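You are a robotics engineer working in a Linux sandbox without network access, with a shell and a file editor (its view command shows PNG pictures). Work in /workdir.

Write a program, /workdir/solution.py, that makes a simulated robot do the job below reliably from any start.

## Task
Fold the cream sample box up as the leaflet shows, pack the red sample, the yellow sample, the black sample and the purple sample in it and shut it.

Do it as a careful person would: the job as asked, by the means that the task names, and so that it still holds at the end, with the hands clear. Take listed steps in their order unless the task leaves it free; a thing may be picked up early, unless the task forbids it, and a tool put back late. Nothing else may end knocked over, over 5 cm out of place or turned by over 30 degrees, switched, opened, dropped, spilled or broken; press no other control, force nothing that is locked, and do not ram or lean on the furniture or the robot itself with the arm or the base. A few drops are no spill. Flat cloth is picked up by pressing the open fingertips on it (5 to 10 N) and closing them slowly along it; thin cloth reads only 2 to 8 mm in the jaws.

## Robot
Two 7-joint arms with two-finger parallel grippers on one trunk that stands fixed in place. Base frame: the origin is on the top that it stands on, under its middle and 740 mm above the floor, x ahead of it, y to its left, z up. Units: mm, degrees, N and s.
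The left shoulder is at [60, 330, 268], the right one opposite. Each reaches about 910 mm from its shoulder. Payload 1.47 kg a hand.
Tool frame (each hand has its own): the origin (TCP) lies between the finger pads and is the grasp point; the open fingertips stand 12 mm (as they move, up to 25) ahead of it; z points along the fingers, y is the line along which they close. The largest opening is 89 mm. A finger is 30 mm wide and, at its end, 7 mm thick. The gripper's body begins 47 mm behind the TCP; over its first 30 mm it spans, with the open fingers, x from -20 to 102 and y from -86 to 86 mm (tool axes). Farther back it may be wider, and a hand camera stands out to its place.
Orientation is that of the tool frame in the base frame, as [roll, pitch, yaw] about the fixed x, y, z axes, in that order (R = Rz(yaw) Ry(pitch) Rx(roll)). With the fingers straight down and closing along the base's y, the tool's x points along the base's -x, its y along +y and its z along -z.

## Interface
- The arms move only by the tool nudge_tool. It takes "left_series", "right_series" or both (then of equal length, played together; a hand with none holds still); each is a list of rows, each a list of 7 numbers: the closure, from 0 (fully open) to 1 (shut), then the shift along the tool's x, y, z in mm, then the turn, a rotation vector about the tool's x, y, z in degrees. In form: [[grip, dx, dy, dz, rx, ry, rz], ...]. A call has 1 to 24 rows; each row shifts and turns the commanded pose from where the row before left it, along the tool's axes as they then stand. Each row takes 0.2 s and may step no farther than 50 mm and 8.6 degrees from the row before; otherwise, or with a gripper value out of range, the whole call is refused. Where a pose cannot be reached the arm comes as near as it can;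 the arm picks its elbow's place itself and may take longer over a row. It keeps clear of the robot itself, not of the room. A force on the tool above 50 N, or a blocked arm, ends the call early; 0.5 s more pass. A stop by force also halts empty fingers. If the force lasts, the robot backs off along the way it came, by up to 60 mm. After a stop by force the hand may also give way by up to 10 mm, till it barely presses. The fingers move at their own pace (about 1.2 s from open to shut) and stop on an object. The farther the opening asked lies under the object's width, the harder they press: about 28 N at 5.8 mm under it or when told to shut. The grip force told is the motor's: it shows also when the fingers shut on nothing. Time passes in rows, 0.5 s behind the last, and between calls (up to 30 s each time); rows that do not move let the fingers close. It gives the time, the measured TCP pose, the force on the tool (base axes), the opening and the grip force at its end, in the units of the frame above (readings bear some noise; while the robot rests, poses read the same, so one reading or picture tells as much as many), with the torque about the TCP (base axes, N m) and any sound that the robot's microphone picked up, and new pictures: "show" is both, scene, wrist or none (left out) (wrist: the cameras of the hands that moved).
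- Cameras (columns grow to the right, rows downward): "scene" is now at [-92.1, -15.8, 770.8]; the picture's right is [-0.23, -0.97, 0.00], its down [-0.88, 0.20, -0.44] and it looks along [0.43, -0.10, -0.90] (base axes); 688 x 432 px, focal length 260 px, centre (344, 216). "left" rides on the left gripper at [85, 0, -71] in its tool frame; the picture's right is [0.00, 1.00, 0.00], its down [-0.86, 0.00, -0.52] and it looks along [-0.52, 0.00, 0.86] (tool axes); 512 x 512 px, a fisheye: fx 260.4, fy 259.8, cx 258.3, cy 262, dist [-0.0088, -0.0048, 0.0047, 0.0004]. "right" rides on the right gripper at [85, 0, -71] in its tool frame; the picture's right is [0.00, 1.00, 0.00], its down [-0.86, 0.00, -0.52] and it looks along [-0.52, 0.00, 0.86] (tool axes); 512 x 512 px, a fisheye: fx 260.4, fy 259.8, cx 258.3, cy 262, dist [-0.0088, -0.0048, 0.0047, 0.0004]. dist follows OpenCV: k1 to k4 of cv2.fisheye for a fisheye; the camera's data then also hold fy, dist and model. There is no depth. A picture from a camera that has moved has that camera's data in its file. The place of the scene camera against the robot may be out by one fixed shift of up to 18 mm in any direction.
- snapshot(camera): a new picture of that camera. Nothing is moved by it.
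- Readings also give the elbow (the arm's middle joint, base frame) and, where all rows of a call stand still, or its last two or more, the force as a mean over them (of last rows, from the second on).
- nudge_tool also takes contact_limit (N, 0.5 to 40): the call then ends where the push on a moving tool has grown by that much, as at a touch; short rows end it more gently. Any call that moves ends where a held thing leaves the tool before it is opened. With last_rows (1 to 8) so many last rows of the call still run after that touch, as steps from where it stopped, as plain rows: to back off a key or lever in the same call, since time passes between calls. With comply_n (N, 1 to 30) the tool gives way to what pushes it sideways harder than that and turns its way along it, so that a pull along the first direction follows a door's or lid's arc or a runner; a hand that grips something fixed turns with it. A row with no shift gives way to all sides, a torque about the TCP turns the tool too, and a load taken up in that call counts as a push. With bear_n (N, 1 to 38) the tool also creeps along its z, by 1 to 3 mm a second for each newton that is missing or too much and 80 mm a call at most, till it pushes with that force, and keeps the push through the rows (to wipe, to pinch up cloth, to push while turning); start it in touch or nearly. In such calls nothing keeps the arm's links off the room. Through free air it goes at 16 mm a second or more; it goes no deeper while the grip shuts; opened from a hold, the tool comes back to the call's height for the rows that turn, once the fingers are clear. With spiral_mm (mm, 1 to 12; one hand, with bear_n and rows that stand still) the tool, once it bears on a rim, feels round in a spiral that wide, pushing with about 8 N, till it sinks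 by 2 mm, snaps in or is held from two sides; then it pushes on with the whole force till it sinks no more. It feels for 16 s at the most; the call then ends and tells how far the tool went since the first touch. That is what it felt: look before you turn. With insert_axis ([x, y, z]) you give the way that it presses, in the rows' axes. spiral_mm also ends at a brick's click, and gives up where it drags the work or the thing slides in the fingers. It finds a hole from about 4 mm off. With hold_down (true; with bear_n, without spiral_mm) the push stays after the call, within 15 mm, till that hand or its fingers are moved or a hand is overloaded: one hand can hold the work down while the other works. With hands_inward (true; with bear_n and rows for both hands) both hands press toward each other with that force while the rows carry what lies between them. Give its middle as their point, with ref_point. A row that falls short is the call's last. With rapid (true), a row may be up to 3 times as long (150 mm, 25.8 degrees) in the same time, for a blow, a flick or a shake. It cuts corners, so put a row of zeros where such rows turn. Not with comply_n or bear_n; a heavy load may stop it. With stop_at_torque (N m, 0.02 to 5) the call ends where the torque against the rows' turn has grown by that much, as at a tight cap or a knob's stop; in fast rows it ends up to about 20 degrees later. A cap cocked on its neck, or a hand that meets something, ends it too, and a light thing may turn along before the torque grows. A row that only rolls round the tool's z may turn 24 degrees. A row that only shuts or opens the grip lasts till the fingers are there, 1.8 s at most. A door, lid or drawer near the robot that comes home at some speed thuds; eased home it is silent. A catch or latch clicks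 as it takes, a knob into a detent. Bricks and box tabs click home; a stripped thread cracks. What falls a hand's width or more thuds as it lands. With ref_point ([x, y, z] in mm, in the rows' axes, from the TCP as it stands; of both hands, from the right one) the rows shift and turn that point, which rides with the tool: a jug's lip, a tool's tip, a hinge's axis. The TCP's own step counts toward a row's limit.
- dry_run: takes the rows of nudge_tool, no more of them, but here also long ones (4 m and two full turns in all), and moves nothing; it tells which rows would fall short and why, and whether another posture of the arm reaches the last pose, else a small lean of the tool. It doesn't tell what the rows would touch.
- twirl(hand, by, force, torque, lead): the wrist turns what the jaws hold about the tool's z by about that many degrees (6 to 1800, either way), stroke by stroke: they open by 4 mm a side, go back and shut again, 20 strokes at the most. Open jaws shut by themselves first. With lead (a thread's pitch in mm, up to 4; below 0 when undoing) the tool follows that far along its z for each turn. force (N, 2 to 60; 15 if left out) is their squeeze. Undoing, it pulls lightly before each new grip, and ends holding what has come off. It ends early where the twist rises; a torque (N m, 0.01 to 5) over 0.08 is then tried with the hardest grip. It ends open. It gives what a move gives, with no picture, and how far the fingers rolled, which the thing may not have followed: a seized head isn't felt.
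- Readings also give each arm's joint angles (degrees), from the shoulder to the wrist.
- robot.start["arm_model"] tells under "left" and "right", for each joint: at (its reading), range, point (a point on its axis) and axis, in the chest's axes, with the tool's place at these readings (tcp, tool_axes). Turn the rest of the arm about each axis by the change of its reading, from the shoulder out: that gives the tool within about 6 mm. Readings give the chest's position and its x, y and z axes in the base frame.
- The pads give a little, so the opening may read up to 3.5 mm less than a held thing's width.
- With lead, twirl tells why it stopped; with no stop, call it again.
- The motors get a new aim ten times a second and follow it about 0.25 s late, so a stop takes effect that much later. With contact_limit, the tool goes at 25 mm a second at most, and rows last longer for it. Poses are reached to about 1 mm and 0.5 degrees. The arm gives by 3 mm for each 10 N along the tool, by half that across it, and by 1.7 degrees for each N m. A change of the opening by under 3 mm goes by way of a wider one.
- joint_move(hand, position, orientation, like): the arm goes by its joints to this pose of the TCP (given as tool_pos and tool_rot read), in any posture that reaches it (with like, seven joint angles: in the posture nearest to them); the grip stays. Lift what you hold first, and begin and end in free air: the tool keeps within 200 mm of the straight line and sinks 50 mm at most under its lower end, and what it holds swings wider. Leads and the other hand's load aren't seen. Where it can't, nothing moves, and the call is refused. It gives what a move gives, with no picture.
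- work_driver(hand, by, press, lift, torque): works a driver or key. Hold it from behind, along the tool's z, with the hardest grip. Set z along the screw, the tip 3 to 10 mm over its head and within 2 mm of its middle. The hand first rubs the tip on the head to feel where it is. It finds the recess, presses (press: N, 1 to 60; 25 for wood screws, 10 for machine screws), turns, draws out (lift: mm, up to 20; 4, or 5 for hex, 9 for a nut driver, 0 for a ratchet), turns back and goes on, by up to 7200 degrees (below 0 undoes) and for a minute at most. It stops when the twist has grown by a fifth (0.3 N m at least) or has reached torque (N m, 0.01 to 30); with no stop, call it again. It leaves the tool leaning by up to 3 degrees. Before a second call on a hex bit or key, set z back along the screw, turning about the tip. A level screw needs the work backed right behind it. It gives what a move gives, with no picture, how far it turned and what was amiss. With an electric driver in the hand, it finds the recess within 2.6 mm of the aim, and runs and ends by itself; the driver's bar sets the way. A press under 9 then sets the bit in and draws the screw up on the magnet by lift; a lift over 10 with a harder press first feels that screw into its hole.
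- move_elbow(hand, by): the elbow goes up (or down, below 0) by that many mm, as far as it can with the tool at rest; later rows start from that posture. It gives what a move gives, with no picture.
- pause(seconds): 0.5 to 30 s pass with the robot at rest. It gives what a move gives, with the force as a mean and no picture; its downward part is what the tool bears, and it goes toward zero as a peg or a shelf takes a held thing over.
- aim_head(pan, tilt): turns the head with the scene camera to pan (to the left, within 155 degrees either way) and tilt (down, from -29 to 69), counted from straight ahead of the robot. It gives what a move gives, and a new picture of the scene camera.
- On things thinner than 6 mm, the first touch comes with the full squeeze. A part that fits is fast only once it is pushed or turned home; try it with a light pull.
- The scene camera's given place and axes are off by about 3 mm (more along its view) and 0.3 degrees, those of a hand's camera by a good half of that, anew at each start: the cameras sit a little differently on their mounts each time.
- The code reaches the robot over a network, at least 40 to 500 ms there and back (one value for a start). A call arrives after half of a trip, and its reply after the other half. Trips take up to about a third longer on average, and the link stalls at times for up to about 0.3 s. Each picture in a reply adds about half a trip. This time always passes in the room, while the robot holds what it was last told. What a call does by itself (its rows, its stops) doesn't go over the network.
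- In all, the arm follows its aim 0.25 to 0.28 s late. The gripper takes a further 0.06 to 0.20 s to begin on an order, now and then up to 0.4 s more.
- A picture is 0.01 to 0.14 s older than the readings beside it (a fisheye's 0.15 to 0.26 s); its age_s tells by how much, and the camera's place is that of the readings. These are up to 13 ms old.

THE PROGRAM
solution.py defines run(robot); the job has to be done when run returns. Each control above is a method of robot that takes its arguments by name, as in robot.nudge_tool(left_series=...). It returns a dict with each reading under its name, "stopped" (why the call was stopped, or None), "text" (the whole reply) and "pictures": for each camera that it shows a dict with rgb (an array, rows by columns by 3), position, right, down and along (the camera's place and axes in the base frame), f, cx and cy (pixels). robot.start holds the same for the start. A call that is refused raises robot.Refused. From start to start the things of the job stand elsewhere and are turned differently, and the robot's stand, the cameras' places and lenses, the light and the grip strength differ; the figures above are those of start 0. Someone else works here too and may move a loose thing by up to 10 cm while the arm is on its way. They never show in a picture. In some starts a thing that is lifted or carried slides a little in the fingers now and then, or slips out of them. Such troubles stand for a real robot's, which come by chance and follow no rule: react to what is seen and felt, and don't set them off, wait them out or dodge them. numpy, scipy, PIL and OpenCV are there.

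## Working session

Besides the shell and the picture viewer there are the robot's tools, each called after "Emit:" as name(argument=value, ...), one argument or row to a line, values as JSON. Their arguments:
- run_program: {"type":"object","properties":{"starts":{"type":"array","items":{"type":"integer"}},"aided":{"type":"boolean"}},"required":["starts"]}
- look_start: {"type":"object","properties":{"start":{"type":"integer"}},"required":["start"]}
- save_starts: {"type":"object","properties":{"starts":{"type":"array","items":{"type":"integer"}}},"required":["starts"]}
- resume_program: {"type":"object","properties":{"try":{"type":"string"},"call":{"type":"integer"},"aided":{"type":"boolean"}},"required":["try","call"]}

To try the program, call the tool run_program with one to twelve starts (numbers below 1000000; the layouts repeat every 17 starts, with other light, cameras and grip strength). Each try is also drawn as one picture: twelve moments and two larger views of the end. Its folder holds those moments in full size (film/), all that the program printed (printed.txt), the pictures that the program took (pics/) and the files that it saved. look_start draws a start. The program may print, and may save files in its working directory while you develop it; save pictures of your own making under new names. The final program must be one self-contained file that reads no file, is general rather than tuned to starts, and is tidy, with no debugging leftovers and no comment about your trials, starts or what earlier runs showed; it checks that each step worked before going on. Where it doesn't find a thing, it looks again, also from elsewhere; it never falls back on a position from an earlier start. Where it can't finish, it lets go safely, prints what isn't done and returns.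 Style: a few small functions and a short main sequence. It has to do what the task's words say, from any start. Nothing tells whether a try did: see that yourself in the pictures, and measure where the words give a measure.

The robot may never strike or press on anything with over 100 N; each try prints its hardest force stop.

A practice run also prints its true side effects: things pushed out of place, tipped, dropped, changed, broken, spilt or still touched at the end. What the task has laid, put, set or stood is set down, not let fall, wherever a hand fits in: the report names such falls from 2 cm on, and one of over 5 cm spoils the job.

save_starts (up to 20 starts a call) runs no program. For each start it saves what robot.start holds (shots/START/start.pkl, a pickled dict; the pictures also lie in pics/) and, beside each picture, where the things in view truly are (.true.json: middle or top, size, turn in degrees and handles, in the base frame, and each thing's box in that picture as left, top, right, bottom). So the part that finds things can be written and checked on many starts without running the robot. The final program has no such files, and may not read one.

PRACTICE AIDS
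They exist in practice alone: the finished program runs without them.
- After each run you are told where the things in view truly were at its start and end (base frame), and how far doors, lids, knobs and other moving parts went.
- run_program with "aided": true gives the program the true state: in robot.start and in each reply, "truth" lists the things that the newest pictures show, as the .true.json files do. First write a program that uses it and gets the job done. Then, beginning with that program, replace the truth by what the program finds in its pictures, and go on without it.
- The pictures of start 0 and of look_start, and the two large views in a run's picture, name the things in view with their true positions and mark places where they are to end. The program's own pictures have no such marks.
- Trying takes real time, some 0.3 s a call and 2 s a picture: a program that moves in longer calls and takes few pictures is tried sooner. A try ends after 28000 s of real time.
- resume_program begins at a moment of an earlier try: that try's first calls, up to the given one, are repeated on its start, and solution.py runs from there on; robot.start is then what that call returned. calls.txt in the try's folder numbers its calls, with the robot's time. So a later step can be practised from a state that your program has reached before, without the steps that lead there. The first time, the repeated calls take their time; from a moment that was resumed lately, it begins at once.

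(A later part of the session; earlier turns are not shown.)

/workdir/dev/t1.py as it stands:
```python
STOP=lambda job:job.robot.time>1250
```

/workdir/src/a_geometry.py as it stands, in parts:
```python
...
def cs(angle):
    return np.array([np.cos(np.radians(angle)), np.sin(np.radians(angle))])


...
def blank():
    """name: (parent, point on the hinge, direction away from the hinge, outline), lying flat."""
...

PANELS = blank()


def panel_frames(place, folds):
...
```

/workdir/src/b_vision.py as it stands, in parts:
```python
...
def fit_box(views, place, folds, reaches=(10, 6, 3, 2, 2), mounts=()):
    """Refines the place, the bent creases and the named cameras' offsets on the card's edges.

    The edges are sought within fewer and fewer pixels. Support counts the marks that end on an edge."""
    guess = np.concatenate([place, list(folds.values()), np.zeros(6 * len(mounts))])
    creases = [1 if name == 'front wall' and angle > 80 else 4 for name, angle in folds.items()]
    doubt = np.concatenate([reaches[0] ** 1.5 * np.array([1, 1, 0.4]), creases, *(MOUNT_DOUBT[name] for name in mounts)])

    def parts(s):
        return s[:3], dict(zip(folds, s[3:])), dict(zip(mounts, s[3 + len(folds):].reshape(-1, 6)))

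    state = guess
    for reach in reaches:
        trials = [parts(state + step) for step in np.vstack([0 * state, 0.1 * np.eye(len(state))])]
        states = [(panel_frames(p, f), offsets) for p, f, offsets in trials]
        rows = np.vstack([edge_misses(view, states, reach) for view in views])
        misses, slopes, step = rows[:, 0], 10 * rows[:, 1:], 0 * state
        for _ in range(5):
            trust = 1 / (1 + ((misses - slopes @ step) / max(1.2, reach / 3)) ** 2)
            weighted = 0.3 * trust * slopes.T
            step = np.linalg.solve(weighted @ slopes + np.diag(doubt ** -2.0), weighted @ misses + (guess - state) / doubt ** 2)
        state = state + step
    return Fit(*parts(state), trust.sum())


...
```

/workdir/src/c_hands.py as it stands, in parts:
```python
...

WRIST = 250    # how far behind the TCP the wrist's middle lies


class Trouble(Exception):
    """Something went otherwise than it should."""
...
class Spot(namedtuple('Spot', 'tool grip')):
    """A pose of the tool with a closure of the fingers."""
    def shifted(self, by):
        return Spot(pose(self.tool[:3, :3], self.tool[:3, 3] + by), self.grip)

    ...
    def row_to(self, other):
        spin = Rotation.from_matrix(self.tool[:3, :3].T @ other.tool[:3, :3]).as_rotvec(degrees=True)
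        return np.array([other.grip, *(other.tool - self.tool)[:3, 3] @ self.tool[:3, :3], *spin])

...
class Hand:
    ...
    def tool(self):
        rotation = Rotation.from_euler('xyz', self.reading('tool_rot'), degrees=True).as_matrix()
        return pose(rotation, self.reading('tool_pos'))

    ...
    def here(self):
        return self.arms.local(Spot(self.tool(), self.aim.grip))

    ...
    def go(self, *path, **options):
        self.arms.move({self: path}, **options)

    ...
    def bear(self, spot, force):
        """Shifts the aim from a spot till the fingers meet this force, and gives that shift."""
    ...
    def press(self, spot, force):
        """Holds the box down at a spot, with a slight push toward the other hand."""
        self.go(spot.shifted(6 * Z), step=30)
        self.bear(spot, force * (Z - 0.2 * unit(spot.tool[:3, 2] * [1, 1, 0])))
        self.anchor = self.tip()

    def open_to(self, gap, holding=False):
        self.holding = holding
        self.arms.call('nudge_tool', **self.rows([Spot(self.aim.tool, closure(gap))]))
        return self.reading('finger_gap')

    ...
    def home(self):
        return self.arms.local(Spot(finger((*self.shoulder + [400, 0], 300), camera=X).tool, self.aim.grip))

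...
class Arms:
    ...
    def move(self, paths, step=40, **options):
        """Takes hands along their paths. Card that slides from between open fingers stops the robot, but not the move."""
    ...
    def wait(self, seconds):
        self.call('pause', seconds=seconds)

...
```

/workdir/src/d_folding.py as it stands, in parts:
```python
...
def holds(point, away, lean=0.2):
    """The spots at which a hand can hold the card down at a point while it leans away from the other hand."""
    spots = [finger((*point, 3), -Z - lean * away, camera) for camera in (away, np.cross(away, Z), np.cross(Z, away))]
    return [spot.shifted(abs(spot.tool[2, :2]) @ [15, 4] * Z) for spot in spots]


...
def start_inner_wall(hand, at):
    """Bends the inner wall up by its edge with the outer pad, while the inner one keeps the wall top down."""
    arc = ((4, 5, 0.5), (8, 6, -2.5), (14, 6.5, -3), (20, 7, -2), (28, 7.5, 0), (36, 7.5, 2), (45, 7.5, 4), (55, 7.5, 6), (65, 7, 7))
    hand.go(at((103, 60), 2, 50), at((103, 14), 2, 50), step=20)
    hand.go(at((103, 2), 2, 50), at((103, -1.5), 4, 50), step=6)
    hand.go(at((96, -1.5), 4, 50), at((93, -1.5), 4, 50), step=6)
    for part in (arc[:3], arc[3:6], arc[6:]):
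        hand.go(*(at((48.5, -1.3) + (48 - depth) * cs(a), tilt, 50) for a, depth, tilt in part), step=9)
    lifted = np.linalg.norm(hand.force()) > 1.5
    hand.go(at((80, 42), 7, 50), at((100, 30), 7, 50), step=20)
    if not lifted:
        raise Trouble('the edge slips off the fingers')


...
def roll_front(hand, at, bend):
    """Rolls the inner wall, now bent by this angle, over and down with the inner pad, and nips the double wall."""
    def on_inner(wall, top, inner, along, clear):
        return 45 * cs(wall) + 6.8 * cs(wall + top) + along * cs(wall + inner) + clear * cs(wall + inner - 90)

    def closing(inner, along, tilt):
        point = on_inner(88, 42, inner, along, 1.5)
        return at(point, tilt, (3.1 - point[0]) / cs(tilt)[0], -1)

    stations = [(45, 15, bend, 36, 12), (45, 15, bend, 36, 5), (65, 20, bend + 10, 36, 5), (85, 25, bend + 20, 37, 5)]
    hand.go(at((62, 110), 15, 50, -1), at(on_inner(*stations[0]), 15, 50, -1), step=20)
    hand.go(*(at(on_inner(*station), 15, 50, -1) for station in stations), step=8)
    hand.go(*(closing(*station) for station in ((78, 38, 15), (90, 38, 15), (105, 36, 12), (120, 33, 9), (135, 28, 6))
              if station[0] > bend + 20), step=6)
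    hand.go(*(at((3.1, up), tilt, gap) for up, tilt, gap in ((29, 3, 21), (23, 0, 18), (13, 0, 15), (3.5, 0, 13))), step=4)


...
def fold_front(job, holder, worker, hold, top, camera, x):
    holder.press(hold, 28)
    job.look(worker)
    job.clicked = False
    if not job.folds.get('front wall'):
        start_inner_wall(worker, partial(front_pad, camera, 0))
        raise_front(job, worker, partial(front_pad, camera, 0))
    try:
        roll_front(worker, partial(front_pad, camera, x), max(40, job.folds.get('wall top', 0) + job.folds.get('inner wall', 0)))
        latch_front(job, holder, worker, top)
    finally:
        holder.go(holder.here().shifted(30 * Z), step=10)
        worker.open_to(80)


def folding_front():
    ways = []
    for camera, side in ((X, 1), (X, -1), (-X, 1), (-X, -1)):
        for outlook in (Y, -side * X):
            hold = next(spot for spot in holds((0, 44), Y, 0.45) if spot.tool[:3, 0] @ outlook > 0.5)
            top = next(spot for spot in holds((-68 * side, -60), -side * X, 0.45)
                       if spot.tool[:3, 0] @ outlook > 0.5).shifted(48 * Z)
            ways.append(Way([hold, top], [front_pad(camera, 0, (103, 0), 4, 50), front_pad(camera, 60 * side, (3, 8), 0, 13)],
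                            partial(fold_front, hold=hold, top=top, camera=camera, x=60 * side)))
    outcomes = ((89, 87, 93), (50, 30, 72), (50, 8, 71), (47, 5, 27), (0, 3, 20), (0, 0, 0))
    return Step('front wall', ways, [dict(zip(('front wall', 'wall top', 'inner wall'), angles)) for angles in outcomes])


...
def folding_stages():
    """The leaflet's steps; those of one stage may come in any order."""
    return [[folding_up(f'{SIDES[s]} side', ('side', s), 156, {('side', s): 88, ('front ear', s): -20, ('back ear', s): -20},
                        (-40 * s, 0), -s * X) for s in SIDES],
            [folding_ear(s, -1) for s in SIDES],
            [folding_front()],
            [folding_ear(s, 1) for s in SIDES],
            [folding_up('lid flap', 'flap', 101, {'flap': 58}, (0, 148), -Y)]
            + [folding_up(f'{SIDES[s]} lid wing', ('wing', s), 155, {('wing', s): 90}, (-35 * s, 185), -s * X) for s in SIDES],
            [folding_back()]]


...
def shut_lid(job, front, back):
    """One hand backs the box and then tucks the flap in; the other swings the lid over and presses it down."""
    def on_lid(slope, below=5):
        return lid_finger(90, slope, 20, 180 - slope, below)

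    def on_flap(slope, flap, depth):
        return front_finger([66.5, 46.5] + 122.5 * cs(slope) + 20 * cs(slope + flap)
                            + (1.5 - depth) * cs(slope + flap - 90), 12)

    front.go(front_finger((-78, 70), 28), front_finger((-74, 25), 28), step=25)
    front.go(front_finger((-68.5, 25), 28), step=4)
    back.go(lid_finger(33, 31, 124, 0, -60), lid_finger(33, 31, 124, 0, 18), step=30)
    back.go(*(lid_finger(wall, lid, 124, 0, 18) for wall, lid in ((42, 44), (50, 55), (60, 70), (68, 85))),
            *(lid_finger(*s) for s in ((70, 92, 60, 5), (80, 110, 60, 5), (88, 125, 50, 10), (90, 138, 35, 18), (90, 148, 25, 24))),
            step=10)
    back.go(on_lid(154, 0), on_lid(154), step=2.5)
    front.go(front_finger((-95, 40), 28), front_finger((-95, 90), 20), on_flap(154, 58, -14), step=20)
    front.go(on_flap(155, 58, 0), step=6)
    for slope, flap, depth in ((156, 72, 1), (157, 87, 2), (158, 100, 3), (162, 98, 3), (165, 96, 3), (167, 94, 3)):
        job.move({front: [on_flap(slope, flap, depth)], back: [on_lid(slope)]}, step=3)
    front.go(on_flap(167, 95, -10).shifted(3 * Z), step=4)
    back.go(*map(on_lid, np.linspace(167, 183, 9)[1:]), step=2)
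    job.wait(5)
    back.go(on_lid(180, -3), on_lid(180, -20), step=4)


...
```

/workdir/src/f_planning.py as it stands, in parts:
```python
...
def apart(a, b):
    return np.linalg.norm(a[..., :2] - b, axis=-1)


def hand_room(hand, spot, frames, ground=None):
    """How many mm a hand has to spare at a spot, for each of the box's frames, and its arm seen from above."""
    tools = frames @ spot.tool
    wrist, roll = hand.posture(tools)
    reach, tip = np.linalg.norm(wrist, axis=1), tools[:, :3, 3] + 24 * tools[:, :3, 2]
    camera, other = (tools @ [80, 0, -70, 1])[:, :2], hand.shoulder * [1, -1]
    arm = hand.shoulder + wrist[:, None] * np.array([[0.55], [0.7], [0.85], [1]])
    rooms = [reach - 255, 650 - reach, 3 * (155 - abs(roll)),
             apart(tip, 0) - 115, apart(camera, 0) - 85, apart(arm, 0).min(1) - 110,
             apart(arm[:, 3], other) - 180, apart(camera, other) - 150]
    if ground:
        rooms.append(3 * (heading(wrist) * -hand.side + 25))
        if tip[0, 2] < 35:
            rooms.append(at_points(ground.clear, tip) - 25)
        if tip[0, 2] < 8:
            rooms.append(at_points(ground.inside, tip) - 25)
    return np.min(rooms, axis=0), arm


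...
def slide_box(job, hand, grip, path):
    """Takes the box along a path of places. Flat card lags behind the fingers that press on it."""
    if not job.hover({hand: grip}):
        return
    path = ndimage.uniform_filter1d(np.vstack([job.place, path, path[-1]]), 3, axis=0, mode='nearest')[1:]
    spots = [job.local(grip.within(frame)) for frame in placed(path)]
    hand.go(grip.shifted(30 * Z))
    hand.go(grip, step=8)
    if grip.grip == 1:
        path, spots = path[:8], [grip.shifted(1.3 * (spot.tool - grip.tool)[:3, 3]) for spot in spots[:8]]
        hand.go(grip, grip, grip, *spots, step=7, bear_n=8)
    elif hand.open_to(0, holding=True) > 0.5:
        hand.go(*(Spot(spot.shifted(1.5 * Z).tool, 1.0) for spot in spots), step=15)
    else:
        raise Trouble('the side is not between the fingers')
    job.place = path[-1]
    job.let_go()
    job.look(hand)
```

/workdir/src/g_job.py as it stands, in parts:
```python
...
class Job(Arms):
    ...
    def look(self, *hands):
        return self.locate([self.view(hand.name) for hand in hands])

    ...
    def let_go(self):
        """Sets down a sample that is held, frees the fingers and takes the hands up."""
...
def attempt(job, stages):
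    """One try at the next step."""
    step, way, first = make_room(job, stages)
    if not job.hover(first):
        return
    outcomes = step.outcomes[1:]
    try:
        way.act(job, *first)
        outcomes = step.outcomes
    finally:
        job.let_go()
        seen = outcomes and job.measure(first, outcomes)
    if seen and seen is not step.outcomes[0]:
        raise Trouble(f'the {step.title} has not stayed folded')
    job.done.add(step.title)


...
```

View /workdir/runs/083_start12/film.png

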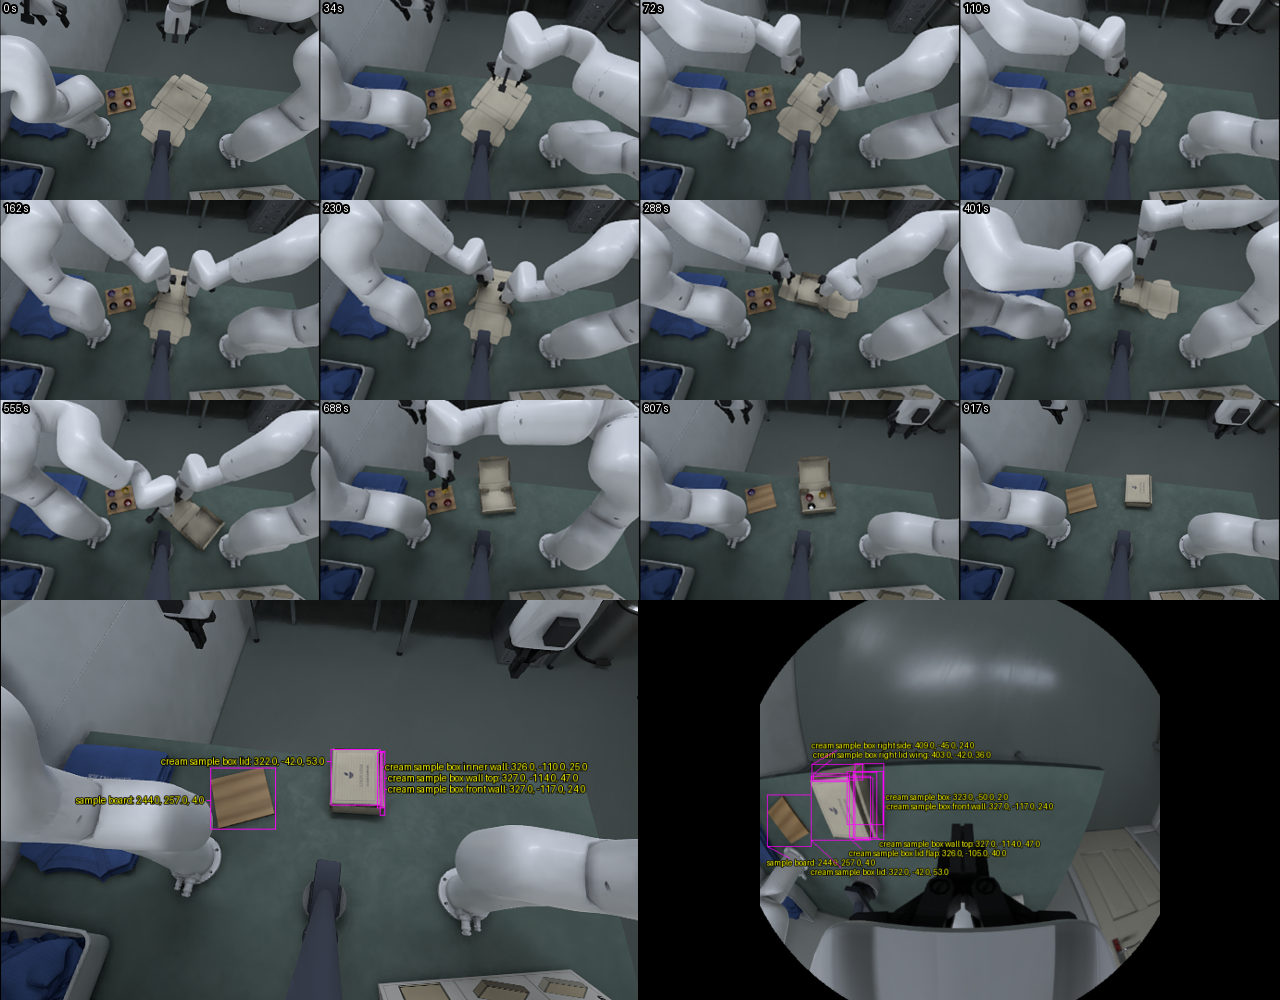

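```bash
cd /workdir; python3 - <<'E'
import sys;sys.path.insert(0,'dev');from ed import *
sub(D,"('side', s), 156,","('side', s), 151,",
'''    hand.go(at((103, 2), 2, 50), at((103, -1.5), 4, 50), step=6)
    hand.go(at((96, -1.5), 4, 50), at((93, -1.5), 4, 50), step=6)
    for part in (arc[:3], arc[3:6], arc[6:]):
        hand.go(*(at((48.5, -1.3) + (48 - depth) * cs(a), tilt, 50) for a, depth, tilt in part), step=9)
''','''    hand.go(at((103, 2), 2, 50), at((103, -1.5), 4, 50), step=6)
    _, inward, up = hand.bear(at((94.5, -1), 4, 50), 4 * Z - 9.5 * Y)
    for part in (arc[:3], arc[3:6], arc[6:]):
        hand.go(*(at((48.5, up - 0.8) + (46 - inward - depth) * cs(a), tilt, 50) for a, depth, tilt in part), step=9)
''',
"arc = ((4, 5, 0.5), (8, 6, -2.5), (14, 6.5, -3), (20, 7, -2), (28, 7.5, 0), (36, 7.5, 2), (45, 7.5, 4), (55, 7.5, 6), (65, 7, 7))",
"arc = ((4, 0.5, 0.5), (8, 1, -2.5), (14, 1.5, -3), (20, 2, -2), (28, 2, 0), (36, 2, 2), (45, 2, 4), (55, 1.5, 6), (65, 1, 7))",
'''    hand.go(*(closing(*station) for station in ((78, 38, 15), (90, 38, 15), (105, 36, 12), (120, 33, 9), (135, 28, 6))
              if station[0] > bend + 20), step=6)
    hand.go(*(at((3.1, up), tilt, gap) for up, tilt, gap in ((29, 3, 21), (23, 0, 18), (13, 0, 15), (3.5, 0, 13))), step=4)
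''','''    stations = [(78, 40, 15), (90, 40, 15), (105, 40, 12), (120, 39, 9), (135, 39, 6), (148, 39, 3)]
    hand.go(*(closing(*station) for station in stations if station[0] > bend + 20), step=6)
    hand.go(*(at((3.1, up), 0, gap) for up, gap in ((12, 28), (7.5, 27), (6.5, 23), (6.5, 18), (6.5, 13))), step=2)
    hand.open_to(3)
''',
"holder.go(holder.here().shifted(30 * Z), step=10)","holder.go(holder.here().shifted(-75 * holder.here().tool[:3, 2]), step=15)",
'''    job.wait(5)
    back.go(on_lid(180, -3), on_lid(180, -20), step=4)
''','''    press = holds((0, -38), -Y, 0.4)[0].shifted(45 * Z)
    front.go(front.here().shifted(45 * Z), press.shifted(40 * Z), press.shifted(20 * Z), step=15)
    front.bear(press, 12 * Z)
    job.wait(4)
    ajar = front.here().tool[2, 3] - press.tool[2, 3]
    job.move({back: [on_lid(180, -25)], front: [press.shifted(20 * Z)]}, step=4)
    if ajar > 3:
        raise Trouble('the lid does not go down')
''')
sub(B,"    creases = [1 if name == 'front wall' and angle > 80 else 4 for name, angle in folds.items()]\n",
"    creases = [4 if name not in FRONT else 1 if folds['front wall'] > 80 else 12 for name in folds]\n")
sub(A,"PANELS = blank()\n","PANELS = blank()\nFRONT = ('front wall', 'wall top', 'inner wall')\n")
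sub(D,"[dict(zip(('front wall', 'wall top', 'inner wall'), angles)) for angles in outcomes]","[dict(zip(FRONT, angles)) for angles in outcomes]")
sub(F,"apart(arm[:, 3], other) - 180, apart(camera, other) - 150]","apart(arm[:, 3], other) - 180, apart(camera, other) - 150, apart(arm[:, 3], other + HOME) - 160]")
sub(C,"self.shoulder + [400, 0], 300)","self.shoulder + HOME, 300)","WRIST = 250    # how far behind the TCP the wrist's middle lies\n","WRIST = 250    # how far behind the TCP the wrist's middle lies\nHOME = (400, 0)    # where a hand waits, from its shoulder\n")
E
grep -B3 -A4 "row 21" runs/083_start0/log.txt | cut -c1-250 | head -12; grep SLIDE runs/083_start0/log.txt | head -2; ls runs/083_start4/state118.pkl runs/083_start14/state133.pkl
```

```text
#26 nudge_tool {'r': 4} t=47.8 
    r tip[ 0.5 -0.5  6.6] e[ 0.5 -0.5 -0. ] F[ 0.3 -0.5  1.2] g0.0/21.8 q[ 22 -18  34 170  17  41 -11]
      T [ 184.8 -177.8 -161.3] 
#27 nudge_tool {'r': 24, 'bear_n': 8} t=52.5 stopped in row 21 (right hand): the force on the tool passed its limit at 50 N (the readings are from after the stop); the commanded pose is now the measured one
    r tip[-99.4 -18.6   6.4] e[31.2 14.8 -0.2] F[0.5 1.  0.9] g0.0/22.2 q[ 11   2  33 152  -4  41  -3]
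      T [ 246.4 -142.8 -163.7] 
===== Setback: stopped in row 21 (right hand): the force on the tool passed its limit at 50 N (the readings are from after th
#28 nudge_tool {'r': 5} t=54.0 
    r tip[-98.9 -19.1 112. ] e[ 0.4 -0.5  0.7] F[-0.3  1.2 -0.5] g0.0/20.9 q[ 14 -17  30 146   7  62 -13]
      T [ 246.4 -142.8 -163.7] 
===== SLIDE right [-5.  -3.2 30.3] [-0.8 -0.5 -0.2] [333.9 -57.6 558.6]
===== SLIDE right [-5.  -3.2 30.3] [-0.8 -0.5 -0.2] [334.7 -57.4 558.6]
===== SLIDE right [-5.  -3.2 30.3] [-0.8 -0.5 -0.2] [333.9 -57.6 558.6]
runs/083_start14/state133.pkl
runs/083_start4/state118.pkl
```

```bash
cd /workdir; python3 - <<'E'
import sys;sys.path.insert(0,'dev');from ed import *
cut(F,"    if grip.grip == 1:\n        path, spots","    job.let_go()\n    job.look(hand)",'''    if grip.grip == 1:
        spots = [grip] + [grip.shifted(1.3 * (spot.tool - grip.tool)[:3, 3]) for spot in spots[1:8]]
        with suppress(Trouble):
            hand.go(grip, grip, *spots, step=5, bear_n=8, contact_limit=25)
    elif hand.open_to(0, holding=True) > 0.5:
        hand.go(*(Spot(spot.shifted(1.5 * Z).tool, 1.0) for spot in spots), step=15)
    else:
        raise Trouble('the side is not between the fingers')
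    job.place = path[np.argmin([np.linalg.norm(hand.here().row_to(spot)[1:]) for spot in spots])]
''')
E
echo "STOP=lambda job:job.robot.time>1000 or sum('Setback' in b for b in BRIEF)>=4" > dev/t1.py; dev/mk
```

```text
67835 solution.py
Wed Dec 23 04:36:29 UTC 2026
```

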